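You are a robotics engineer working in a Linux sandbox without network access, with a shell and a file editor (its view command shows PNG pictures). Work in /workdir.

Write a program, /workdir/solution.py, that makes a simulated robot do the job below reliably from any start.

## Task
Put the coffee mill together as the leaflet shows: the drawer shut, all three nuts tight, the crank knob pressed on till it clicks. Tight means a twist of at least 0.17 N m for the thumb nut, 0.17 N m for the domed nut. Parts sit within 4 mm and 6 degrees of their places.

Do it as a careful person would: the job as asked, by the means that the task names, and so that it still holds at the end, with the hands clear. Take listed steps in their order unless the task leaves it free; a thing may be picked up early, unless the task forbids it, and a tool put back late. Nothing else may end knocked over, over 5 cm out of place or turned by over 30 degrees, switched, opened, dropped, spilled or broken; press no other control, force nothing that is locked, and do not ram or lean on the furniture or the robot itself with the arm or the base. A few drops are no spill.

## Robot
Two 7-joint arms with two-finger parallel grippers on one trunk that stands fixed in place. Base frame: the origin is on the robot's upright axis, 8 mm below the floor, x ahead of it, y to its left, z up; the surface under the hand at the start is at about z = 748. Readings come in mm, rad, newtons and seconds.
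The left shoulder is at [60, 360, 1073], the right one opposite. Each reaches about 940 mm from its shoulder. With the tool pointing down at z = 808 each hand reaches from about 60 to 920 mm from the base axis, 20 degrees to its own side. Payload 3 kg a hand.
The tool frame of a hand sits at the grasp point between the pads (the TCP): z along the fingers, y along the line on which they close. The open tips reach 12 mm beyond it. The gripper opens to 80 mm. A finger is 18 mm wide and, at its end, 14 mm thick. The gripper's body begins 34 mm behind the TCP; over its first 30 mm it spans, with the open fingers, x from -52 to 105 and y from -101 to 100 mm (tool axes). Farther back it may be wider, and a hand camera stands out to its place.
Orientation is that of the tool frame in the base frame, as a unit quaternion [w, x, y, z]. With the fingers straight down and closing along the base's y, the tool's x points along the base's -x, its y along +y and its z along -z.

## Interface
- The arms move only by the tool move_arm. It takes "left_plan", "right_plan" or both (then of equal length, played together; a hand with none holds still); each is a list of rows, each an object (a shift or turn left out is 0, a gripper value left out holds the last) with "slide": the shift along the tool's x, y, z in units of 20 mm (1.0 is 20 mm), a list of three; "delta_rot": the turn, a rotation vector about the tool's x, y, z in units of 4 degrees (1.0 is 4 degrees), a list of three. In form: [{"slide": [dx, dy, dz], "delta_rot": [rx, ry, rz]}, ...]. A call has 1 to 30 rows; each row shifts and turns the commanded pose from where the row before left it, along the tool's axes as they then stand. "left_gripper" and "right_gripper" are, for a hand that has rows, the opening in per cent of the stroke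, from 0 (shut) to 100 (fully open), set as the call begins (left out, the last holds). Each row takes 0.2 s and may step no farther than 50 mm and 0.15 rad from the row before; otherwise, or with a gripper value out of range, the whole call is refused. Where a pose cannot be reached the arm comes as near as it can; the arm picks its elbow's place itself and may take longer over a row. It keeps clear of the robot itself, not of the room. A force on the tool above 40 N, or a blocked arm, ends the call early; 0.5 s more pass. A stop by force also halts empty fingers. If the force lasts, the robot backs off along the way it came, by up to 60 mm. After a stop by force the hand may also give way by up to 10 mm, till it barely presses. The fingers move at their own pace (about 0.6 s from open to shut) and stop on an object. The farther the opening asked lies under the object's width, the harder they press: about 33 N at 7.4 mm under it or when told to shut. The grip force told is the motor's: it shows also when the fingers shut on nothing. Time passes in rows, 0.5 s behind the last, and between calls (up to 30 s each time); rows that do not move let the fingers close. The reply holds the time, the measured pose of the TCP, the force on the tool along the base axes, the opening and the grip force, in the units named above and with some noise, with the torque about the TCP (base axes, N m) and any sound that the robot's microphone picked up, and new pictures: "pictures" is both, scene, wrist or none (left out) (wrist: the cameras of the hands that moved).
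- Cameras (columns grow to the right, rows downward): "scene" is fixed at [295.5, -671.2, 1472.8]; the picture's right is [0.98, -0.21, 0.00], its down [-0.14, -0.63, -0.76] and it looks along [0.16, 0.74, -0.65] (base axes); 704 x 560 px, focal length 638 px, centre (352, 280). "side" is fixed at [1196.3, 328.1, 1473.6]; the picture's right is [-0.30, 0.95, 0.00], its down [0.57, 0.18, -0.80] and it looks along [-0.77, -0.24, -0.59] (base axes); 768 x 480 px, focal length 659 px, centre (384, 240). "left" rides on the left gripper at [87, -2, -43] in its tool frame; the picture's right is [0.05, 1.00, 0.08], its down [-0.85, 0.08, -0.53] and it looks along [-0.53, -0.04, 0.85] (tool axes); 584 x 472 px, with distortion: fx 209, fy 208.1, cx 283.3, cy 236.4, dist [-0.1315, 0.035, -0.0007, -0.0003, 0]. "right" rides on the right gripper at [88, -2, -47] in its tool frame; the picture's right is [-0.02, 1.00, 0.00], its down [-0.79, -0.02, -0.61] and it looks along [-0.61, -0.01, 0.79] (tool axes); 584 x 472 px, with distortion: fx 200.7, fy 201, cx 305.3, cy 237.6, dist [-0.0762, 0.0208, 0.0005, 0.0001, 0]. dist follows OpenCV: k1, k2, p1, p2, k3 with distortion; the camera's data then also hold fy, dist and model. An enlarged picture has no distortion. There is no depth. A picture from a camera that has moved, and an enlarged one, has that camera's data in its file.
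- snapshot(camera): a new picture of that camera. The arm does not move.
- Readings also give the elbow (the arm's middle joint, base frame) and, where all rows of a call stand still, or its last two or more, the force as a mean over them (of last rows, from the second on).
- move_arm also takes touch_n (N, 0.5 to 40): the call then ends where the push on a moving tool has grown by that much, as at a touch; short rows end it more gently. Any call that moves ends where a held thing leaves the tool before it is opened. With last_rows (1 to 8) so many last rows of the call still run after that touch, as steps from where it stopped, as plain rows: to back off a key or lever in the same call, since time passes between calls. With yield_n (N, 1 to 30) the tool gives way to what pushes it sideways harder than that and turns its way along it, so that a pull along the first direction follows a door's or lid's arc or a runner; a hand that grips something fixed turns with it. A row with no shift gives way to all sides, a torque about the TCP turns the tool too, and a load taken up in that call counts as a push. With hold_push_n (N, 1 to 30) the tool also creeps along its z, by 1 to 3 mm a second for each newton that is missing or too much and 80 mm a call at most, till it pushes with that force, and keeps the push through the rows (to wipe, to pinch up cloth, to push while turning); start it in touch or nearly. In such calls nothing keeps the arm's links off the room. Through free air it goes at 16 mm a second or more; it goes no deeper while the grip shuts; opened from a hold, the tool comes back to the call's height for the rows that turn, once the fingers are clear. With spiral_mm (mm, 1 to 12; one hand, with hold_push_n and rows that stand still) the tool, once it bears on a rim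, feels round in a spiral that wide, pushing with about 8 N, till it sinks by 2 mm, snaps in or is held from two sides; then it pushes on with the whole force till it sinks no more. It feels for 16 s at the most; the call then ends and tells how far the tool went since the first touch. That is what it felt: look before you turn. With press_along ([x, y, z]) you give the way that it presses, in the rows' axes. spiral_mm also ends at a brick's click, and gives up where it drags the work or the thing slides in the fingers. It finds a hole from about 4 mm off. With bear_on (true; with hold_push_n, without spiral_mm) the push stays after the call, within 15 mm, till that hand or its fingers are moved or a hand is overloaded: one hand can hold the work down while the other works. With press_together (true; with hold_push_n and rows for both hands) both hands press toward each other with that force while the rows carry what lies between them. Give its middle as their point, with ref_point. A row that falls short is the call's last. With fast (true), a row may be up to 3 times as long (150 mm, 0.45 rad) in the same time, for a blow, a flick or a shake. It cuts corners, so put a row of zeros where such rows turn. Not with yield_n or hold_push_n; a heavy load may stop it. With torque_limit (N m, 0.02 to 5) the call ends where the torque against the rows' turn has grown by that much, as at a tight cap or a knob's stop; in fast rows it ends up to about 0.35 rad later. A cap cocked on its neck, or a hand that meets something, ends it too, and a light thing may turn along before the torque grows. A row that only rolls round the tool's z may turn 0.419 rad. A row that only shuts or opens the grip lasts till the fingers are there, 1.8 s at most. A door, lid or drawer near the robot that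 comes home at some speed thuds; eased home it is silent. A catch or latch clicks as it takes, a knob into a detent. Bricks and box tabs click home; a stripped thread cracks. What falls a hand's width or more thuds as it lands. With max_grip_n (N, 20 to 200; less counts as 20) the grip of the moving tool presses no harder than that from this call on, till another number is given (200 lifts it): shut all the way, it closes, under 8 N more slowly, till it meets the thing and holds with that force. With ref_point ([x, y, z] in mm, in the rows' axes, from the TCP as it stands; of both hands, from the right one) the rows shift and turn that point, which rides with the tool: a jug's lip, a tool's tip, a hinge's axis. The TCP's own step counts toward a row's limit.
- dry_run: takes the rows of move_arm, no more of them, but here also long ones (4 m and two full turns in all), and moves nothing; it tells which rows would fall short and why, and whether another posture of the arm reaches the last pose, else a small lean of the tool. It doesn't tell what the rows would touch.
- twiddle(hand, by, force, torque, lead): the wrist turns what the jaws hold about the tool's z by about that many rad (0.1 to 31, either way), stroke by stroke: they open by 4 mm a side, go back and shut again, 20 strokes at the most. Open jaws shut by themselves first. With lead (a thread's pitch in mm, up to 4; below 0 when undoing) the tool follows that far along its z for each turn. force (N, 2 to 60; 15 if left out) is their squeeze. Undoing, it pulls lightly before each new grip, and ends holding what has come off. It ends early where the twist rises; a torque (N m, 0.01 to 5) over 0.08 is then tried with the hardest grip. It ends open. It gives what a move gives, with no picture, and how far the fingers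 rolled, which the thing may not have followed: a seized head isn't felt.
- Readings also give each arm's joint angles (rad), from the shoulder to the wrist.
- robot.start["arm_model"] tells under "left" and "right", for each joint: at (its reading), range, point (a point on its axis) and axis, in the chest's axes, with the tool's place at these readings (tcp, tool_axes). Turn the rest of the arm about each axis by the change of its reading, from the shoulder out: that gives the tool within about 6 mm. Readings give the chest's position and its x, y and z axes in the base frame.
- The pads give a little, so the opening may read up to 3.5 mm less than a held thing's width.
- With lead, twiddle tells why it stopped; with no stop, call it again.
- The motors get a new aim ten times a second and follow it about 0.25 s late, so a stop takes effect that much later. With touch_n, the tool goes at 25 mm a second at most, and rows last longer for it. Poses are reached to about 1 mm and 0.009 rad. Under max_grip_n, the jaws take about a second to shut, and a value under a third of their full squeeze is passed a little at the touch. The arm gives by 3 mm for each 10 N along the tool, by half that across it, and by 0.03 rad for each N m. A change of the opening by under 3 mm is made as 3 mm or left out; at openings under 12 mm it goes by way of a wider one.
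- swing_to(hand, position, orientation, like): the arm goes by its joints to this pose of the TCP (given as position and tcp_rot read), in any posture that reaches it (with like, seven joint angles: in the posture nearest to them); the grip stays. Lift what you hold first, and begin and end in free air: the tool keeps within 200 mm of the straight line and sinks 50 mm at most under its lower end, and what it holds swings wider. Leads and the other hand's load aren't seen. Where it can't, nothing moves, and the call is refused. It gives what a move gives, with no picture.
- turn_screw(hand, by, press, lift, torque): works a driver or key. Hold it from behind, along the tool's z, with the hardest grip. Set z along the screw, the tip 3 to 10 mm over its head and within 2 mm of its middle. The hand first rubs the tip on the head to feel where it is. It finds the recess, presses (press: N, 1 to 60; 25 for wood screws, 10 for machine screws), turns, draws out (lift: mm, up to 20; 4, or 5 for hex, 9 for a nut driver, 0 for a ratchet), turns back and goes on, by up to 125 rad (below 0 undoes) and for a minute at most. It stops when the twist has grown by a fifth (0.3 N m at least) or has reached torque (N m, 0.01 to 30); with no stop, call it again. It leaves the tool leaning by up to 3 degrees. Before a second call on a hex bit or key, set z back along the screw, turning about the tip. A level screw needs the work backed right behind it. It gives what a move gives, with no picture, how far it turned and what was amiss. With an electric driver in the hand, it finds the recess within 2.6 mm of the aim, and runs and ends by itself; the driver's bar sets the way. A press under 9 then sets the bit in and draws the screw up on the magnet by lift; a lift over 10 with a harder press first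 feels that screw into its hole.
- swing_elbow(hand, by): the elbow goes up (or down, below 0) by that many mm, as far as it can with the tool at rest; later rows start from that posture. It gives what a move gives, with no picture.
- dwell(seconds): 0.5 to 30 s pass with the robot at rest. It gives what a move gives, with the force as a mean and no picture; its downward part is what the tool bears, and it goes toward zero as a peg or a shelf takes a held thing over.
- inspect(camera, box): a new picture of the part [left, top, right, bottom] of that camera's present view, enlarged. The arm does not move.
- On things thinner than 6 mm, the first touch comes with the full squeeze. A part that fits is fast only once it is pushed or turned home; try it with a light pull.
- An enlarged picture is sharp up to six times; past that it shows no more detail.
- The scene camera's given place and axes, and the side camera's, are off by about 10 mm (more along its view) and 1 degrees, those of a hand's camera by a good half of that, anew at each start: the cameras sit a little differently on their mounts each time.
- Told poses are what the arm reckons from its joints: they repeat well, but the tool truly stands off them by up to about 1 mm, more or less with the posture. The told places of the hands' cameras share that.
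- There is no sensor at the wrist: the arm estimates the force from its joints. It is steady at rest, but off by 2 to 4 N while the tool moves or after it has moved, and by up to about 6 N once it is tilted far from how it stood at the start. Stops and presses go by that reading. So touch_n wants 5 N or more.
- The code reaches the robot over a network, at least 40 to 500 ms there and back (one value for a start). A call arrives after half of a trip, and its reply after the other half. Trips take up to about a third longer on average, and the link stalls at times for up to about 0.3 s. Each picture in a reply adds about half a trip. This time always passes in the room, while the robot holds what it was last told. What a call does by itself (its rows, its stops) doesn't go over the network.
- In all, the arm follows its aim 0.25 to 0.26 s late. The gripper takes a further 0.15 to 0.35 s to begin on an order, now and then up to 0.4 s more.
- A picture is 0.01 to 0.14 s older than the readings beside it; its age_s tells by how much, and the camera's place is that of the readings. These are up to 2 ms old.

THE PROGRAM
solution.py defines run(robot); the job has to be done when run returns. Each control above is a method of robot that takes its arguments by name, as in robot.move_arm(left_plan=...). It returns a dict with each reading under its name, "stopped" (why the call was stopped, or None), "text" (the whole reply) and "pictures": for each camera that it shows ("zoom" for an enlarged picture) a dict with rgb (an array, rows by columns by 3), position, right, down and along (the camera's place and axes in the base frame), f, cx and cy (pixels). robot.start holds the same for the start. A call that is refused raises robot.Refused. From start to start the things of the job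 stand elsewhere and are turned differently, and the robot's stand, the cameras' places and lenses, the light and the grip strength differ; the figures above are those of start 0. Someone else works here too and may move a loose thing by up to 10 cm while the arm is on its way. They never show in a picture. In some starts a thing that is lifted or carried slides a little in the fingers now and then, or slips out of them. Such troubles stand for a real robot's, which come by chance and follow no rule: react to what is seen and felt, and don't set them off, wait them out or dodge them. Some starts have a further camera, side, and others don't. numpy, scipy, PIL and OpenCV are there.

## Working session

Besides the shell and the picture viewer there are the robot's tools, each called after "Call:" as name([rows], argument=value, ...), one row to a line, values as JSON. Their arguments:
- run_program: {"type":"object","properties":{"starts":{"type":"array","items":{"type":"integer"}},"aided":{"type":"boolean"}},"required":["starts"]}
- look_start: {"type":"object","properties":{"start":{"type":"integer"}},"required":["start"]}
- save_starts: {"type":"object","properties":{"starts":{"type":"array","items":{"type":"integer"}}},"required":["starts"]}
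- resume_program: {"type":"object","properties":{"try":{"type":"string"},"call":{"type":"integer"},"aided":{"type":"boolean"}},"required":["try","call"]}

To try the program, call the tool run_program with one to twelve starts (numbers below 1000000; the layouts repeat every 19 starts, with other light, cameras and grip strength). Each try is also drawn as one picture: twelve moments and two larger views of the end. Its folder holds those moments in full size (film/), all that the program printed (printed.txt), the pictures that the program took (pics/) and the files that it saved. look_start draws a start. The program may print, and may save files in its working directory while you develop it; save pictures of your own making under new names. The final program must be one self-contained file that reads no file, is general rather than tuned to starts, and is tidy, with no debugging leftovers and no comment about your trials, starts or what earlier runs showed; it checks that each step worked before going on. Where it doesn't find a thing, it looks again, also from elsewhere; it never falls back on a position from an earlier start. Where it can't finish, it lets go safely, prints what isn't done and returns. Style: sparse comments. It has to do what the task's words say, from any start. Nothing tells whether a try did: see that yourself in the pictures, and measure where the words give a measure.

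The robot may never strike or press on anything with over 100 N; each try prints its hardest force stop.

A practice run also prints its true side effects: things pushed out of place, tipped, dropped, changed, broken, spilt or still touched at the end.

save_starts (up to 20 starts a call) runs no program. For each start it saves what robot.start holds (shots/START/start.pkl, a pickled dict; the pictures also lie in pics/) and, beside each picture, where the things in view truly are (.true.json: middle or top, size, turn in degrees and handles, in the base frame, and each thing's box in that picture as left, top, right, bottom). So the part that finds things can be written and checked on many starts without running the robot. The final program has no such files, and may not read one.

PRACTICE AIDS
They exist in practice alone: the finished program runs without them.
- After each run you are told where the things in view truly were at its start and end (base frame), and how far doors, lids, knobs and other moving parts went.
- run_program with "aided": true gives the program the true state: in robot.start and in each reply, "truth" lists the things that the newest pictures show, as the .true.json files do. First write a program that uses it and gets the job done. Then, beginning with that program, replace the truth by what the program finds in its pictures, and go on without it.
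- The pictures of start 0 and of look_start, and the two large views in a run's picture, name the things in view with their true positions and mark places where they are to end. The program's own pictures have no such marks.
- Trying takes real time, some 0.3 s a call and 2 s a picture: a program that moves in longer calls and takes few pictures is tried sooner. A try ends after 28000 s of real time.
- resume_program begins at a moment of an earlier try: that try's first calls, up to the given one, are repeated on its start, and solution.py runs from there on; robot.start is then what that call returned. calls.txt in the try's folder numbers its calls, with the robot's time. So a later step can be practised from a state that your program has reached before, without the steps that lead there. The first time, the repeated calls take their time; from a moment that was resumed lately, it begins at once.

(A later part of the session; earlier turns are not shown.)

```bash
cd /workdir && cat dev/off.py; cat dev/pp.py; ls runs/078_start192/pics | tail -130 | grep png | tr '\n' ' '; sed -n 1060,1080p runs/078_start192/calls.txt; cat dev/mk.sh; cat dev/cfg_inline.py | head -20; cat dev/common.py
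```

```text
import glob,pickle,sys
for f in sorted(glob.glob('/workdir/src/*.py'))+['/workdir/dev/trace.py','/workdir/dev/exp2.py']: exec(compile(open(f).read(),f,'exec'))
TR['draw']=False
sys.path.insert(0,'/workdir/dev')
from mont import mont
class Fake:
    Refused=KeyError
    def __init__(s,n): s.start=pickle.load(open(f'/workdir/shots/{n}/start.pkl','rb'))
import json
def pic(f):
    d=json.load(open(f.rsplit('.',1)[0]+'.json')); d['rgb']=cv2.imread(f.rsplit('.',1)[0]+'.png')[...,::-1].copy(); return d
M0=pickle.load(open('/workdir/dev/case0.pkl','rb'))[2]
def shapefit(build,par,T,views,reaches,free=None,pprior=(1,1,.01,.01,.01,1),sprior=1.5,vprior=.1,others=()):
    names=[n for n in par if free is None or n in free]; ns=len(names); nv=len(views)
    x=np.zeros(6+ns+3*nv); prior=np.r_[pprior,[sprior]*ns,[vprior]*3*nv]; T0=[v.T for v in views]
    def state(x):
        p=dict(par)
        for n,d in zip(names,x[6:]): p[n]=par[n]+d
        for i,v in enumerate(views): v.T=pose(x[6+ns+3*i:9+ns+3*i])@T0[i]
        return p,nudge(T,x[:6])
    for reach in reaches:
        p,Tn=state(x); ms=[Match(build(**p),Tn,v,[*others,*v.blockers],reach) for v in views]
        def place(x):
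            p,Tn=state(x); V=build(**p).V
            return [a.across(a.view.project(apply(Tn,V[a.source[0][:,0]]*(1-a.source[1])+V[a.source[0][:,1]]*a.source[1]))) for a in ms]
        x=settle(ms,place,x,prior,[reach/2,reach/3.5])
    q=[round(float(a.pull(b,1.2)[1].mean()),2) for a,b in zip(ms,place(x))]
    p,Tn=state(x); print({k:round(float(v),2) for k,v in p.items()},ps(Tn),q)
    return p,Tn
def show(views,solids,cols=3,w=520,others=()): mont([np.ascontiguousarray(draw(v,solids,others)[::-1,::-1]) for v in views],cols,'/workdir/v/a.png',w)
def survey(s):
    d=sorted(glob.glob(f'/workdir/runs/*_start{s}/survey.pkl'))[-1]; LOG,TRU,start=pickle.load(open(d,'rb'))
    fs=sorted(glob.glob(d.replace('survey.pkl','pics/*zoom.png'))); assert len(fs)==len(LOG)
    class R: pass
    r=R(); r.start=start
    T={(t['name'],tuple(t['centre'])):t for l in TRU.values() for t in l}
    return r,[(*l,pic(f)) for l,f in zip(LOG,fs)],list(T.values())
ALL=[*range(19),25]

KIND={'mill case':'case','grounds drawer':'drawer','burr ring':'ring','burr spindle':'spindle','bean hopper':'hopper','bridge bar':'bridge','half lid':'lid','spacer sleeve':'sleeve','crank arm':'crank','crank knob':'knob','parts rest':'rest','spindle holder':'holder'}
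def truths(s,TRU):
    import layouts
    out=[]
    for t in TRU+sum((layouts.things(k) for k in (s,s%19,s%19+19)),[]):
        k='leaflet' if 'leaf' in t['name'] else KIND.get(t['name'],t['name'])
        if not any(o['kind']==k and norm(np.subtract(o['centre'],t['centre'])[:2])<12 for o in out): out.append({**t,'kind':k})
    return out
def staged(s,cls=None,cal=True):
    r,L,TRU=survey(s); B=(cls or Survey)(r); AR={a.side:a for a in B.arms}
    if cal:
        T,sc,E=pickle.load(open(f'/workdir/dev/cal_{s}.pkl','rb')); B.set_scale(sc); B.case=Thing('case',B.meshes['case'],T); B.things=[B.case]; B.table=T[2,3]
        for a,e in zip(B.arms,E): a.drift,a.offset,a.mount=e
    V=[(l[0],AR[l[1]],AR[l[1]].view(l[4],l[2],l[3])) for l in L]; S=[v for v in V if v[0]=='scan']
    return B,V,[(S[k][1],[v[2] for v in S[k:k+6]]) for k in range(0,len(S),6)],truths(s,TRU)
def world(s,cls):
    r=Fake(s); B=cls(r)
    T,sc,E=pickle.load(open(f'/workdir/dev/cal_{s}.pkl','rb')); B.set_scale(sc); B.table=T[2,3]
    B.things=[Thing(k,B.meshes[k] if m is None else Mesh(*m),T) for k,m,T in pickle.load(open(f'/workdir/dev/world_{s}.pkl','rb'))]; B.case=B.things[0]
    return B
def topview(B,title='',k=.36,extra=()):
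    im=np.full((int(780*k),int(1250*k),3),255,np.uint8); px=lambda P:np.c_[(730-P[:,1])*k,(1000-P[:,0])*k].astype(np.int32)
    for a in B.arms:
        for r in (400,700): cv2.circle(im,tuple(px(a.shoulder[None])[0].tolist()),int(r*k),(230,230,230))
    for t in B.things:
        cv2.polylines(im,[cv2.convexHull(px(apply(t.T,t.mesh.V)))],True,(0,0,0)); cv2.putText(im,t.kind[:2],tuple((px(t.middle[None])[0]+[-7,3]).tolist()),0,.35,(255,0,0))
    cv2.polylines(im,[px(apply(B.case.T,oblong(-48,48,-195,-66,0)))],True,(0,0,255))
    for P,c in extra: cv2.polylines(im,[px(P)],True,c)
    cv2.putText(im,title,(5,16),0,.5,(0,0,200),1); cv2.rectangle(im,(0,0),im.shape[1::-1],0)
    return im
def state(path,cls=None):
    s=int(path.split('start')[1].split('/')[0]); r=Fake(s%19); B,tag=load(cls or Job,Counted(r),'/workdir/runs/'+path+'.pkl'); B.dir='/workdir/runs/'+path.split('/')[0]
    calls=[int(l.split()[0]) for l in open(B.dir+'/calls.txt') if 'inspect' in l]; B.pics=dict(zip(calls,sorted(glob.glob(B.dir+'/pics/*zoom.png'),key=lambda f:int(os.path.basename(f).split('_')[0]))))
    return B
def viewat(B,n,side,width):
    a=B.arms[side=='right']; p=pic(B.pics[n]); return a.view(p,camera_pose(p)@inv(a.bracket),width)
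def runpics(name):
    D='/workdir/runs/'+name
    calls=[int(l.split()[0]) for l in open(D+'/calls.txt') if 'inspect' in l]; fs=sorted(glob.glob(D+'/pics/*zoom.png'),key=lambda f:int(os.path.basename(f).split('_')[0]))
    print(len(calls),len(fs)); return dict(zip(calls,fs))
def seeing(pics,p,lo=0,hi=1e9):
    out=[]
    for n,f in pics.items():
        if lo<=n<=hi:
            d=json.load(open(f[:-4]+'.json')); X=apply(inv(camera_pose(d)),p); u=X[:2]/X[2]*d['f']+[d['cx'],d['cy']]
            if X[2]>0 and 0<u[0]<2*d['cx'] and 0<u[1]<2*d['cy']: out.append((n,round(d['f']/X[2],1),u.round().astype(int)))
    return out
def crops(pics,S,r=45,cols=6,w=250):
    ims=[]
    for n,k,u in S:
        im=cv2.imread(pics[n]); h=int(r*k); im=cv2.getRectSubPix(im,(2*h,2*h),(float(u[0]),float(u[1]))); im=cv2.resize(im,(w,w),interpolation=cv2.INTER_CUBIC)[::-1,::-1].copy(); cv2.putText(im,f'{n} {k}',(4,16),0,.5,(0,0,255),1); ims.append(im)
    mont(ims,cols,'/workdir/v/a.png',w)
import sys,glob,os,cv2
sys.path.insert(0,'/workdir/dev'); from mont import mont
# pp.py cols width run_start:call,call ... raw pictures
if os.path.exists('/workdir/v/a.png'): os.remove('/workdir/v/a.png')
ims=[]
for a in sys.argv[3:]:
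    d,ns=a.split(':'); r,s=d.split('_'); D=f'/workdir/runs/{r}_start{s}'
    calls=[int(l.split()[0]) for l in open(D+'/calls.txt') if 'inspect' in l]; pics=dict(zip(calls,sorted(glob.glob(D+'/pics/*zoom.png'),key=lambda f:int(os.path.basename(f).split('_')[0]))))
    for n in ns.split(','):
        n=int(n)
        while n not in pics: n-=1
        im=cv2.imread(pics[n])[::-1,::-1].copy(); cv2.putText(im,f'{d}:{n}',(4,20),0,.7,(0,0,255),2); ims.append(im)
mont(ims,int(sys.argv[1]),'/workdir/v/a.png',int(sys.argv[2]))
654_zoom.png 655_zoom.png 657_zoom.png 658_zoom.png 665_zoom.png 668_zoom.png 669_zoom.png 671_zoom.png 673_zoom.png 679_zoom.png 682_zoom.png 683_zoom.png 684_zoom.png 686_zoom.png 687_zoom.png 695_zoom.png 697_zoom.png 698_zoom.png 704_zoom.png 706_zoom.png 712_zoom.png 715_zoom.png 724_zoom.png 726_zoom.png 732_zoom.png 736_zoom.png 737_zoom.png 738_zoom.png 740_zoom.png 741_zoom.png 748_zoom.png 750_zoom.png 751_zoom.png 755_zoom.png 757_zoom.png 766_zoom.png 767_zoom.png 768_zoom.png 770_zoom.png 771_zoom.png 778_zoom.png 780_zoom.png 781_zoom.png 783_zoom.png 785_zoom.png 790_zoom.png 793_zoom.png 794_zoom.png 795_zoom.png 797_zoom.png 798_zoom.png 805_zoom.png 807_zoom.png 808_zoom.png 810_zoom.png 811_zoom.png 813_zoom.png 987_zoom.png 989_zoom.png 990_zoom.png 992_zoom.png 993_zoom.png 995_zoom.png 996_zoom.png 998_zoom.png 1060 2001.7 s inspect
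1061 2003.7 s move_arm
1062 2004.0 s inspect
1063 2004.5 s inspect
1064 2007.4 s move_arm
1065 2007.7 s inspect
1066 2008.2 s inspect
1067 2009.7 s move_arm
1068 2010.1 s inspect
1069 2010.6 s inspect
1070 2012.8 s move_arm
1071 2013.2 s inspect
1072 2015.2 s move_arm
1073 2018.4 s move_arm
1074 2021.2 s move_arm
1075 2022.6 s move_arm
1076 2024.7 s move_arm
1077 2026.1 s move_arm
1078 2026.5 s inspect
1079 2027.0 s inspect
1080 2028.5 s move_arm
#!/bin/bash
# mk.sh [full]
cd /workdir; [ "$1" = full ] && printf 'UPTO=14\nMOST=16\nDRAW=True\n' > dev/config.py
python3 -c "print('\nCONFIG='+repr(open('dev/config.py').read()))" > dev/cfg_inline.py
python3 build.py dev/trace.py dev/exp2.py dev/cfg_inline.py

CONFIG="UPTO=14\nMOST=70\nDRAW=False\nEXEC=1\nKINDS={152:[('hopper',70),('ring',85),('domed nut',90),('crank',90),('hopper',90),('lid',90)],\n153:[('hopper',65),('domed nut',93),('ring',93),('lid',70),('bridge',90),('crank',70)],\n154:[('hopper',93),('lid',93),('domed nut',80),('ring',70),('knob',120),('setting ring',90)],\n157:[('hopper',75),('crank',93),('lid',80),('ring',93),('domed nut',93),('bridge',80)],\n163:[('ring',93),('hopper',80),('lid',60),('domed nut',70),('drawer',90),('crank',93)],\n164:[('domed nut',93),('hopper',93),('ring',60),('bridge',93),('lid',93),('spindle',60)],\n166:[('lid',93),('hopper',60),('crank',80),('domed nut',93),('drawer',70),('knob',140)],\n167:[('bridge',70),('hopper',93),('ring',80),('lid',85),('spindle',90),('domed nut',93)]}\n"
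if RES: B,tag=load(Handler,robot,'/workdir/runs/'+RES+'.pkl'); i0=tag+1
else: B=Handler(robot); world0(B); i0=0
B.ground=np.array([[290,-300],[290,520],[750,520],[750,-300.]])
NAME={'ring':'burr ring','spindle':'burr spindle','crank':'crank arm'}
def get(k,seated=True): return [t for t in B.things if t.kind==k and t.seated==seated][0]
def snap(A,P,name='hover'):
    v=A.look(P); S=([(A.load.mesh,A.T@A.hold)] if A.load else [])+[m.solid for m in B.mill()]
    cv2.imwrite(f'{name}_{robot.n}.jpg',draw(v,S,S)[::-1,::-1])
def mate(F,stop=0,go=True,probe=None):
    t=get(F.kind,False); seat=F.seat; depth=F.depth
    g0=B.on_case(shift(z=8*(F.kind=='bridge'))@seat); h=B.fetch(t,g0); A=h.arm; S=inv(g0)@h.T
    host={'bridge':'spindle','sleeve':'spindle','setting ring':'spindle','crank':'spindle','domed nut':'spindle','knob':'crank'}.get(F.kind)
    H=host and get(host)
    def path(d):
        d+=stop
        T=B.on_case(shift(z=d)@seat)@S
        if host=='spindle' and (F.kind!='bridge' or d>20.3):
            T[:2,3]=apply(H.T,[0,0,T[2,3]-H.T[2,3]])[:2]
            if F.kind in('setting ring','crank'): T=T@turn(EZ,wrap(yaw_of(H.T)-yaw_of(T),90))
        if host=='crank': T[:2,3]=apply(H.T,[85.9,0,24])[:2]
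        return T
    up=lambda d: path(d-stop)@inv(A.hold)
    B.travel(A,shift(z=50)@up(depth+10)@shift(y=30*(F.kind in('bridge','crank'))))
    pts=lambda: (lambda P:P[P[:,2]>B.table+90][::20])(np.vstack([m.cloud() for m in B.mill()]))
    near=lambda: apply(path(-stop),block(-18,18,-18,18,-5,depth+5).V)
    V=[B.look_past_load(A,pts())]; B.sight_mill(A,V); W=[B.look_past_load(A,near())]
    A.move(up(depth+10)@shift(y=22*(F.kind in('bridge','crank'))),10); W.append(B.look_past_load(A,near())); B.sight_mill(A,V+W)
    if H:
        T2,q=B.refit(H,W,[0,0,.2,.5,.5,3] if host=='spindle' else [.5,.5,.2,0,0,3],2); print('  host',ps(inv(B.case.T)@T2),apply(inv(B.case.T)@T2,[0,0,140]),round(q,2)); H.T=T2
    B.check_hold(A)
    if probe:
        A.move(up(depth+6),6); A.move(up(depth+2),2); A.home_in(up(depth+2)); print(A.touch(up(probe+2),7,2))
        for k in range(30):
            o=shift(*(0.24*k**.5*rot(EZ*2.4*k)[:2,0])); P=lambda d: up(d)@o
            A.go([pose([0,0,P(probe+1.8)[2,3]-A.aim[2,3]])@A.aim,P(probe+1.8),P(probe+1.8),P(probe+.5),P(probe-1),P(probe-2.6)],rest=0)
            print('   map',k,ps(inv(path(probe-stop))@A.T@A.hold),A.force)
        A.move(shift(z=4.5)@A.aim); depth=probe
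    if go: print('mate',F.kind,B.insert(A,path,depth-stop)+stop,A.force)
    else: A.move(up(depth+2),3); A.home_in(up(depth+2))
    snap(A,near())
    return t,h,A,path(-stop)
def done(t,h,A,goal):
    B.let_go(A,h.opening); t.T=goal
    V=[A.look(t.corners(20))]; A.move(shift(z=60)@A.aim); V.append(A.look(t.corners(20)))
    T2,q=B.refit(t,V,[1,1,3,2,2,5],3); print(' seated',ps(inv(goal)@T2),round(q,2)); truth(NAME.get(t.kind,t.kind)); t.seated=True
```

```bash
cd /workdir && cat src/d_arm.py
```

```text
# ---------------------------------------------------------------- arms

TIP, SPAN = 12.0, 712.0
STILL = {'slide': [0.0, 0.0, 0.0]}
WRIST_BOX = np.array([[-70, 88, -120, 120, -70, 62]])
FOREARM_BOX = np.array([[-300, 0, -120, 120, -58, 58]])


class Trouble(Exception):
    """A step did not work; the things named with it may no longer be where they were."""

    def __init__(self, message, *things):
        super().__init__(message)
        self.things = things


def hand_boxes(width):
    """The hand as boxes (x0, x1, y0, y1, z0, z1) in the tool frame."""
    w = width / 2
    finger = np.array([[-5.5, 5.5, w, w + 13.8, 9, TIP], [-8.8, 8.8, w, w + 14.2, -5, 9.5],
                       [-9.5, 9.5, w + 7, w + 22, -12, -5], [-10, 10, w + 12, w + 29, -19, -12],
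                       [-10.5, 10.5, w + 15, w + 36, -35, -19]])
    other = finger[:, [0, 1, 3, 2, 4, 5]] * [1, 1, -1, -1, 1, 1]
    body = [[-21, 21, -102, 102, -56, -34], [-27, 27, -103, 103, -76, -56], [-33, 33, -112, 112, -130, -76],
            [-53, -20, -19, 19, -90, -36], [70, 110, -20, 18, -82, -38], [30, 80, -9, 7, -104, -62],
            [-62, 62, -85, 85, -165, -110], [-55, 55, -55, 55, -260, -165]]
    return np.vstack([finger, other, body])


def pads_mesh(width):
    def face(y):
        half = np.array([[5.4, y, 12.25], [7.7, y, 10.9], [8.77, y, 8.5], [8.77, y, -5.2]])
        return np.vstack([half, half[::-1] * [-1, 1, 1]])

    pad = loft([face(width / 2), face(width / 2 + 9.45)])
    return pad + pad.moved(turn(EZ, 180))


def hand_mesh(width):
    """What the hand hides from its own camera, with a little to spare."""
    w = width / 2 - 0.25
    finger = (loft([oblong(-11, 11, w + 9, w + 42, -36), oblong(-11, 11, w + 10, w + 39, -24),
                    oblong(-9.5, 9.5, w + 7, w + 17, -5)]) + block(-9.2, 9.2, w, w + 15, -5.8, 11))
    return finger + finger.moved(turn(EZ, 180)) + block(-19, 22, -104, 104, -100, -32.5)


def tool_pose(p, yaw, lean=(0.0, 0.0, 0.0)):
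    return pose(p, rot(lean)) @ turn(EZ, yaw) @ DOWN


def lean_and_yaw(T):
    down = -T[:3, 2]
    lean = unit(np.cross(EZ, down)) * np.radians(angle(EZ, down))
    return lean, yaw_of(pose(R=rot(-lean)) @ T @ DOWN)


def drawn_back(T, way):
    """The tool's pose moved upward in the plane of the pads."""
    return pose(way * unit(EZ - T[2, 1] * T[:3, 1])) @ T


def between(A, B, step, step_turn=0.13):
    """Poses along the straight way from A (left out) to B."""
    d, r = B[:3, 3] - A[:3, 3], rotvec(B[:3, :3] @ A[:3, :3].T)
    n = int(max(1, np.ceil(norm(d) / step), np.ceil(norm(r) / step_turn)))
    return [pose(A[:3, 3] + d * t, rot(r * t) @ A[:3, :3]) for t in np.arange(1, n + 1) / n]


class Arm:
    def __init__(self, robot, side):
        self.robot, self.side = robot, side
        self.sign = 1 if side == 'left' else -1
        model = robot.start['arm_model'][side]
        self.chest = pose(robot.start['chest position'], np.array(robot.start['chest axes']).T)
        self.q_at, self.limits = np.array(model['at']), np.array(model['range'])
        self.pivots, self.axes = np.array(model['point']), unit(np.array(model['axis']))
        self.tool_at = pose(model['tcp'], np.array(model['tool_axes']).T)
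        self.shoulder = apply(self.chest, self.pivots[0])
        # what the told poses are off by: in base axes, in the tool's and in the camera's
        self.drift = self.offset = self.mount = np.eye(4)
        self.read(robot.start)
        self.aim = self.T
        self.lens = robot.start['pictures'].get(side) or robot.snapshot(camera=side)['pictures'][side]
        self.bracket = inv(self.T) @ camera_pose(self.lens)
        self.load = self.grip = self.hold = self.bias = None
        self.bumps = []  # poses in which, or on its way to which, the hand was stopped

    def read(self, reply):
        w, x, y, z = reply[self.side + '_tcp_rot']
        self.told = pose(reply[self.side + '_position'], Rotation.from_quat([x, y, z, w]).as_matrix())
        self.q = np.array(reply[self.side + '_joint angles'])
        self.elbow = np.array(reply[self.side + '_elbow'])
        self.force = np.array(reply[self.side + '_ft_force'])  #DEV
        self.torque = np.array(reply[self.side + '_torque'])  #DEV
        self.width = reply[self.side + '_grip_width']
        self.squeeze = reply[self.side + '_finger_force']
        self.stopped, self.text = reply['stopped'], reply['text']
        trace_reply(self, reply)  #DEV

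    @property
    def T(self):
        return self.drift @ self.told @ self.offset

    @property
    def camera(self):
        """The camera's pose in the tool frame."""
        return inv(self.offset) @ self.bracket @ self.mount

    def chain(self, q):
        T, pivots, axes = self.chest, [], []
        for pivot, axis, a in zip(self.pivots, self.axes, q - self.q_at):
            pivots.append(apply(T, pivot))
            axes.append(T[:3, :3] @ axis)
            R = rot(axis * a)
            T = T @ pose(pivot - R @ pivot, R)
        return T @ self.tool_at, np.array(pivots), np.array(axes)

    def bearing(self, p):
        return np.degrees(np.arctan2(p[1] - self.shoulder[1], p[0] - self.shoulder[0]))

    def easy_yaw(self, p):
        """The hand's yaw at p with the last joint in the middle of its range."""
        return self.bearing(p) + self.sign * np.degrees(self.limits[6].mean())

    def twist(self, T):
        return wrap(lean_and_yaw(T)[1] - self.easy_yaw(apply(T, [0, 0, -200])))

    def wrist(self, T):
        """The wrist's frame with the tool at T: x toward the hand, z as the tool's."""
        flange, z = apply(T, [0, 0, -207]), T[:3, 2]
        y = unit(np.cross(z, (flange - self.shoulder) * [1, 1, 0]))
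        return pose(flange, np.c_[np.cross(y, z), y, z]) @ shift(-88)

    def bulk(self, T, opening):
        """The hand, the wrist and the forearm, as (boxes, pose)."""
        wrist = self.wrist(T)
        back = self.shoulder - wrist[:3, 3]
        bend = np.arccos(np.clip((393 ** 2 + back @ back - 327 ** 2) / (2 * 393 * norm(back)), -1, 1))
        rise = 90 - angle(back, EZ) + np.degrees(bend)
        forearm = pose(wrist[:3, 3]) @ turn(EZ, self.bearing(wrist[:3, 3])) @ turn(EY, rise)
        return [(hand_boxes(opening), T), (WRIST_BOX, wrist), (FOREARM_BOX, forearm)]

    def strain(self, T):
        """How awkward it is to hold the tool at T; infinite where it is plainly out of reach."""
        flange = apply(T, [0, 0, -207]) - self.shoulder
        ahead = flange * [1, 1, 0]
        wrist = flange - 88 * unit(ahead - (ahead @ T[:3, 2]) * T[:3, 2])
        span, twist, lean = norm(wrist), abs(self.twist(T)), angle(-T[:3, 2], EZ)
        if not 235 < span < SPAN or norm(wrist[:2]) < 200 or twist > 140 or lean > 53:
            return np.inf
        bumps = sum(norm((B - T)[:2, 3]) < 40 and norm((B - T)[:3, :3]) < 0.5 for B in self.bumps)
        return (twist / 100) ** 4 + ((span - 460) / 215) ** 8 + lean / 8 + (5 * bumps if bumps < 6 else np.inf)

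    def drawn_in(self, T, spare=5.0):
        """T moved level toward the shoulder as far as the arm needs to reach it."""
        wrist = self.wrist(T)[:3, 3] - self.shoulder
        excess = norm(wrist[:2]) - np.sqrt(max((SPAN - spare) ** 2 - wrist[2] ** 2, 0))
        return pose(-max(excess, 0) * unit(wrist * [1, 1, 0])) @ T

    def posture(self, T):
        """Joint angles, elbow up and well inside their ranges, that reach T; None if there are none."""
        q = np.array([-self.sign * np.radians(self.bearing(T[:3, 3])), 0.4, 0, 1.9, 0, 0.85,
                      self.limits[6].mean() + self.sign * np.radians(self.twist(T))])
        ease = np.array([1, 1, 0.25, 1, 1, 1, 1])
        for _ in range(25):
            at, pivots, axes = self.chain(q)
            error = np.r_[(T[:3, 3] - at[:3, 3]) / 300, cv2.Rodrigues(T[:3, :3] @ at[:3, :3].T)[0].ravel()]
            if norm(error) < 3e-3:
                spare = np.minimum(q - self.limits[:, 0], self.limits[:, 1] - q)
                return q if (spare > [0.15, 0.1, 0.15, 0.12, 0.2, 0.2, 0.3]).all() and q[3] > 0.65 else None
            J = np.vstack([np.cross(axes, at[:3, 3] - pivots).T / 300, axes.T]) * ease
            step = ease * (J.T @ np.linalg.solve(J @ J.T + 2e-3 * np.eye(6), error))
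            q = q + step * min(1.0, 0.5 / np.abs(step).max())
        return None

    def arc(self, A, B, step):
        """Poses from A to B that go round the arm's column and keep the last joint inside its range."""
        def state(T):
            yaw = self.easy_yaw(apply(T, [0, 0, -200])) + self.twist(T)
            return np.r_[self.bearing(T[:3, 3]), norm((T[:3, 3] - self.shoulder)[:2]), T[2, 3], yaw, lean_and_yaw(T)[0]]

        a, b = state(A), state(B)
        way = np.hypot(norm((b - a)[1:3]), np.radians(b[0] - a[0]) * max(a[1], b[1]))
        n = int(max(way / step, (abs(b[3] - a[3]) + np.degrees(norm((b - a)[4:]))) / 7.5)) + 1
        column = shift(*self.shoulder[:2])
        return [tool_pose(apply(column @ turn(EZ, s[0]), [s[1], 0, s[2]]), s[3], s[4:])
                for s in np.linspace(a, b, n + 1)[1:]]

    def rows(self, rows, grip=None, **options):
        if grip is not None:
            options[self.side + '_gripper'] = float(np.clip(grip / 0.8, 0, 100))
        self.read(self.robot.move_arm(**{self.side + '_plan': rows}, **options))

    def follow(self, poses, rest=1, **options):
        """Moves through the poses; tells whether it got to the end without a stop."""
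        rows = []
        for T in poses:
            step = self.offset @ inv(self.aim) @ T @ inv(self.offset)
            step[:3, 3] = step[:3, 3].round(1)  # the robot takes shifts in tenths of a millimetre
            rows.append({'slide': (step[:3, 3] / 20).tolist(), 'delta_rot': (np.degrees(rotvec(step)) / 4).tolist()})
            self.aim = pose((self.aim @ inv(self.offset) @ step @ self.offset)[:3, 3], T)
        rows += [STILL] * rest
        for k in range(0, len(rows), 30):
            self.rows(rows[k:k + 30], **options)
            if self.stopped or 'out of reach' in self.text:
                self.aim = self.T
                return False
        return True

    def go(self, poses, **options):
        """Moves through free air."""
        course = [self.aim, *poses]
        if not self.follow(poses, **options) and (self.stopped or self.miss(poses[-1])[0] > 3):
            why = (self.stopped or 'out of reach').split(';')[0].split(': ')[-1].split(' (')[0]
            self.bumps += [] if 'left the tool' in why else [self.T, poses[-1]]
            if 'the other arm' in self.text:
                self.retrace(course)
            raise Trouble(f'the {self.side} arm stopped: {why}')

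    def retrace(self, course):
        """Goes back a little along the way it came."""
        done = course[:max(np.argmin([self.miss(T)[0] for T in course]), 1)]
        back = [self.aim, *done[:-5:-1]]
        self.follow([T for A, B in zip(back, back[1:]) for T in between(A, B, 15)])

    def move(self, T, step=30.0, **options):
        self.go(between(self.aim, T, step), **options)

    def miss(self, T):
        return norm(T[:3, 3] - self.T[:3, 3]), np.degrees(norm(rotvec(inv(T) @ self.T)))

    def home_in(self, T, within=0.35, point=(0, 0, 0), tries=4):
        """Small corrections in free air, till a point that rides with the tool is where T puts it."""
        for k in range(tries):
            error = apply(T, point) - apply(self.T, point)
            if norm(error * [1, 1, 0.5]) < within and self.miss(T)[1] < 0.6:
                break
            self.aim = pose(error * (0.3 if k else 0.0)) @ self.T
            self.move(T)

    def touch(self, T, force=8.0, step=1.0):
        """Moves toward T; tells whether it met something on the way."""
        return not self.follow(between(self.aim, T, step), touch_n=force)

    def fingers(self, width):
        self.rows([STILL] * 2, grip=width, max_grip_n=200)

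    def holds_load(self):
        return max(self.grip.width - 5, 0.4 * self.grip.width) < self.width < self.grip.width + 10

    def raise_elbow(self):
        aside = (self.elbow - self.shoulder) @ self.wrist(self.T)[:3, 1]
        if abs(aside) > 110:
            try:
                self.read(self.robot.swing_elbow(hand=self.side, by=250))
            except self.robot.Refused:
                return
            print('  elbow', self.side, round(aside), round((self.elbow - self.shoulder) @ self.wrist(self.T)[:3, 1]), self.q, self.miss(self.aim))  #DEV
            self.aim = self.T

    def tangled(self):
        return np.abs(self.q[[2, 4]]).max() > 2.0 or np.minimum(self.q - self.limits[:, 0], self.limits[:, 1] - self.q).min() < 0.06

    def swing(self, T):
        """Goes by the joints to T, into the usual posture; tells whether it got there."""
        goal = self.posture(T)
        for _ in range(0 if goal is None else 8):
            counts = dict.fromkeys(1 + int(np.abs(goal - self.q)[:6].max() / stride) for stride in (1.3, 2.0, 0.6, 7.0))
            stages = next((n for n in counts if self.swing_partly(T, goal, 1 / n)), 0)
            if stages < 2:
                return stages == 1
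        return False

    def swing_partly(self, T, goal, part):
        like, p = self.q + part * (goal - self.q), (self.T + part * (T - self.T))[:3, 3]
        orientation = np.roll(Rotation.from_matrix(self.chain(like)[0][:3, :3]).as_quat(), 1)
        q = self.q  #DEV
        try:
            self.read(self.robot.swing_to(hand=self.side, position=p.tolist(), orientation=orientation.tolist(), like=like.tolist()))
        except self.robot.Refused as why:  #DEV
            print('  swing refused', why, q, goal, part)  #DEV
            return False  #DEV
        except self.robot.Refused:
            return False
        self.aim = self.T
        print('  swung', self.side, round(part, 2), q, self.q, self.elbow, np.array(self.miss(T)), now())  #DEV
        if self.stopped:
            raise Trouble(f'the {self.side} arm was stopped as it swung')
        return True

    def look(self, points):
        """An enlarged picture from the hand's camera that takes in the points."""
        lens = self.lens
        size = np.array(lens['rgb'].shape[1::-1])
        X = apply(inv(self.T @ self.camera), points)
        X = np.c_[np.clip(X[:, :2] / np.maximum(X[:, 2:], 1.0), -1.6, 1.6), np.ones(len(X))]
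        K = np.array([[lens['f'], 0, lens['cx']], [0, lens.get('fy', lens['f']), lens['cy']], [0, 0, 1]])
        pixels = cv2.projectPoints(X, np.zeros(3), np.zeros(3), K, np.array(lens.get('dist', [0.0] * 5), float))[0][:, 0]
        lo, hi = np.clip([pixels.min(0), pixels.max(0)], 0, size)
        half = size / 2 * np.clip(((hi - lo) / size).max(), 1 / 6, 1)
        middle = np.clip((lo + hi) / 2, half, size - half)
        box = [int(round(v)) for v in (*(middle - half), *(middle + half))]
        reply = self.robot.inspect(camera=self.side, box=box)
        trace_picture(self, reply)  #DEV
        return self.view(reply['pictures']['zoom'], self.told, self.width)

    def view(self, picture, told, width):
        view = View(picture, [(hand_mesh(width), self.drift @ told @ self.offset)])
        view.T, view.source = self.drift @ view.T @ self.mount, (picture, told, width)
        return view
```

Call:
save_starts(starts=[192])

```text
shots/192: start.pkl, pics/000_scene.true.json, pics/000_right.true.json, pics/000_left.true.json, pics/000_side.true.json
```

```bash
cd /workdir && for d in runs/07[0-6]_start* runs/06[0-9]_start*; do n=$(grep -c "^  crank " $d/printed.txt); [ "$n" -gt 0 ] && echo "$d $n"; done | awk '{print $2}' | sort -n | uniq -c; for d in runs/07[0-6]_start* runs/06[0-9]_start*; do n=$(grep -c "^  crank " $d/printed.txt); if [ "$n" -gt 7 ]; then echo "== $d"; grep "^  crank \|pressed" $d/printed.txt | cut -c1-220; fi; done | tail -90; cat dev/exp2.py; cat dev/trace.py | head -80
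```

```text
import traceback, json, io
class Counted:
    def __init__(s,r,n=0): s.r=r; s.n=n; s.start=r.start; s.Refused=r.Refused; TR['robot']=s
    def __getattr__(s,k):
        f=getattr(s.r,k)
        def g(**a):
            s.n+=1; return f(**a)
        return g
def save(B,tag=''):
    ix=lambda t: None if t is None else B.things.index(t)
    if isinstance(tag,tuple): tag=(tag[0],ix(tag[1]))
    pickle.dump(dict(things=[(t.kind,None if t.kind in B.meshes else (t.mesh.V,t.mesh.F),t.T,t.seated) for t in B.things],table=B.table,scale=B.scale,ground=B.ground,roomy=B.roomy,
      at=[(a.told,a.q,a.elbow,a.width) for a in B.arms],arms=[dict(drift=a.drift,offset=a.offset,mount=a.mount,hold=a.hold,bias=a.bias,lens=a.lens,bracket=a.bracket,load=ix(a.load),grip=a.load and next((k for k,g in enumerate(B.grips[a.load.kind]) if g is a.grip),tuple(a.grip))) for a in B.arms],
      middle=B.middle,model=B.robot.start['arm_model'],n=B.robot.n,tag=tag),open(f'state_{B.robot.n}.pkl','wb'))
    print('== saved',B.robot.n,tag,now())
def load(cls,robot,path):
    S=pickle.load(open(path,'rb')); robot.start['arm_model']=S['model']; robot.n=S['n']
    robot.start['pictures']={k:a['lens'] for k,a in zip(('left','right'),S['arms'])}
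    B=cls(robot); B.table=S['table']; B.set_scale(S['scale']); B.ground=S['ground']; B.roomy=S.get('roomy',True); B.middle=S['middle']
    for k,m,T,se in S['things']:
        t=Thing(k,B.meshes[k] if m is None else Mesh(*m),T); t.seated=se; B.things.append(t)
    B.case=B.part('case'); B.closed=B.part('drawer').seated and S['tag']!=(14,B.things.index(B.part('drawer')))
    for a,d in zip(B.arms,S['arms']):
        a.__dict__.update(d); a.aim=a.T
        if a.load is not None: a.load=B.things[a.load]; a.grip=Grip(*a.grip) if isinstance(a.grip,tuple) else B.grips[a.load.kind][a.grip]
    return B,S['tag']
NAME={'case':'mill case','drawer':'grounds drawer','ring':'burr ring','spindle':'burr spindle','hopper':'bean hopper','bridge':'bridge bar','lid':'half lid','sleeve':'spacer sleeve','crank':'crank arm','knob':'crank knob'}
def true(k,B=None,thing=None):
    L=[t for t in TR.get('last') or [] if t['name']==NAME.get(k,k)]
    if not L: return ''
    if thing is None: return f"T:{k[:3]} yaw {L[0]['yaw']:.0f}"
    t=min(L,key=lambda t:norm(t['centre']-thing.middle)); return f"T: d{t['centre']-thing.middle} yaw {wrap(t['yaw']-yaw_of(B.case.T)):.0f} tilt {t['tilt']}"
def on_trouble(B,e):
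    tb=traceback.extract_tb(e.__traceback__); print('!! TROUBLE',now(),'>'.join(f.name for f in tb[1:]),'' if isinstance(e,Trouble) else f'BUG {e!r} line {tb[-1].lineno}')
    TR['troubles']=TR.get('troubles',0)+1
    if B.ground is not None: save(B,(14-len(B.mill())+1,None))
    if TR['troubles']>=TR.get('most',6): raise SystemError('too many troubles')
def run(robot):
    global print
    import builtins; LOG=open('log.txt','w'); print=lambda *a: builtins.print(*a,file=LOG,flush=True)
    robot=Counted(robot); C={'T0':robot.start['t']}; exec(CONFIG,C); TR['most']=C.get('MOST',6); TR['draw']=C.get('DRAW',True)
    try:
        if robot.start['t']>0: B,tag=load(Job,robot,'/workdir/runs/'+C['RES']+'.pkl')
        else:
            B=Job(robot); TR['draw']=False; B.insist(B.survey); tag='survey'; save(B,tag); TR['draw']=C.get('DRAW',True)
        if tag=='survey' and C.get('EXEC'): tag=(14,None)
        if tag=='survey': B.insist(B.make_room); tag=(14,None); save(B,tag)
        undone=LEAFLET[14-tag[0]:C.get('UPTO',14)]
        if tag[1] is not None:
            real=B.mount
            def once(f): B.mount=real; return B.things[tag[1]]
            B.mount=once
        if C.get('EXEC'): exec(open('/workdir/dev/steps.py').read(),{**globals(),**locals()})
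        else: B.assemble(undone); B.withdraw(); print('DONE',now())
    except (Exception) as e: print('FAILED',now(),traceback.format_exc()[-900:])


import pickle, os, time
TR = dict(n=0, truth={}, pics=[], draw=True)
np.set_printoptions(precision=2, suppress=True, linewidth=200)
def draw(view, solids, others=(), gam=0.6, cols=((255, 0, 0), (0, 200, 0), (255, 0, 255), (0, 0, 255)), im=None):
    if im is None: im = np.ascontiguousarray((255 * (view.rgb[..., ::-1] / 255.) ** gam).astype(np.uint8))
    for i, (m, T) in enumerate(solids):
        P, _ = outline(m, T, view, list(others) + view.blockers, spacing=4, most=2000)
        for u in view.project(apply(T, P)): cv2.circle(im, tuple((u * 16).round().astype(int)), 9, cols[i % len(cols)], -1, cv2.LINE_AA, 4)
    return im
def trace_fit(mesh, T0, T, views, others, q):
    if not TR['draw']: return
    os.makedirs('fit', exist_ok=True)
    for v in views[-1:]:
        im = np.ascontiguousarray(draw(v, [(mesh, T)], others)[::-1, ::-1]); TR['n'] += 1
        cv2.putText(im, f"{TR['n']} q{q:.2f} {T[:3,3]-T0[:3,3]} {np.degrees(rotvec(T[:3,:3]@T0[:3,:3].T))}", (4, 16), 0, .5, (0, 0, 255), 1, cv2.LINE_AA)
        cv2.imwrite(f"fit/{getattr(TR.get('robot'),'n',0):04d}_{TR['n']%100:02d}.jpg", im)
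def now(): return f"t={TR.get('t',0):.0f} n={getattr(TR.get('robot'),'n',0)}"
def trace_reply(arm, r):
    TR['t'] = r['t']
    extra = [l for l in r['text'].split('\n') if l and not l.startswith(('left_', 'right_', 'chest', 't:', 'truth', 'stops so far', 'left joints allow', 'right joints allow')) and 'changed by as much as was asked' not in l]
    if extra: print('   >', r['t'], arm.side, ' | '.join(extra)[:400])
def trace_picture(arm, r):
    for t in r.get('truth') or []: TR['truth'].setdefault(t['name'], []).append(t)
    TR['last'] = r.get('truth')
def ps(T): return f"{T[:3,3]} yaw {yaw_of(T):.1f} tilt {angle(T[:3,2],EZ):.1f}"
```

```bash
cd /workdir && ls runs/078_start192/pics | grep png | sort -n | awk -F_ '{printf "%s ", $1}' | tail -c 900; echo; grep -c inspect runs/078_start192/calls.txt; ls runs/078_start192/pics | grep -c zoom.png
```

```text
385 387 496 498 499 501 503 509 512 513 514 516 517 523 525 526 528 529 531 610 612 613 615 617 626 627 628 631 632 639 641 642 644 646 653 654 655 657 658 665 668 669 671 673 679 682 683 684 686 687 695 697 698 704 706 712 715 724 726 732 736 737 738 740 741 748 750 751 755 757 766 767 768 770 771 778 780 781 783 785 790 793 794 795 797 798 805 807 808 810 811 813 987 989 990 992 993 995 996 998 1005 1006 1008 1009 1011 1019 1020 1022 1023 1025 1032 1033 1035 1036 1038 1045 1046 1048 1049 1051 1058 1059 1063 1065 1071 1074 1082 1084 1090 1095 1096 1097 1099 1100 1107 1109 1110 1114 1115 1117 1123 1125 1126 1128 1129 1131 1132 1134 1142 1143 1145 1146 1148 1155 1156 1158 1159 1161 1168 1169 1171 1172 1174 1181 1182 1184 1185 1187 1194 1195 1197 1198 1200 1212 1213 1215 1216 1218 1225 1226 1228 1229 1231 1238 1239 1241 1242 1244 1251 1252 1254 1255 1257 1264 1265 1267 1268 1270 1277 1278 
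330
330
```

```bash
cd /workdir && for d in runs/07[0-6]_start* runs/06[0-9]_start* runs/05[0-9]_start*; do f=$d/log.txt; [ -f $f ] || f=$d/printed.txt; n=$(grep -c "^  crank " $f); [ "$n" -gt 0 ] && echo "$d $n"; done | awk '{print $2}' | sort -n | uniq -c; for d in runs/07[0-6]_start* runs/06[0-9]_start*; do f=$d/log.txt; [ -f $f ] || f=$d/printed.txt; n=$(grep -c "^  crank " $f); if [ "$n" -gt 7 ]; then echo "== $d"; grep "^  crank \|pressed" $f | cut -c1-170; fi; done | tail -100
```

```text
     38 3
     13 4
      1 5
```

```bash
cd /workdir && python3 dev/pp.py 4 400 078_192:1065,1078,1091,1104,1117,1130,1147,1160,1173,1186,1199,1212
```

```text
(no output)
```

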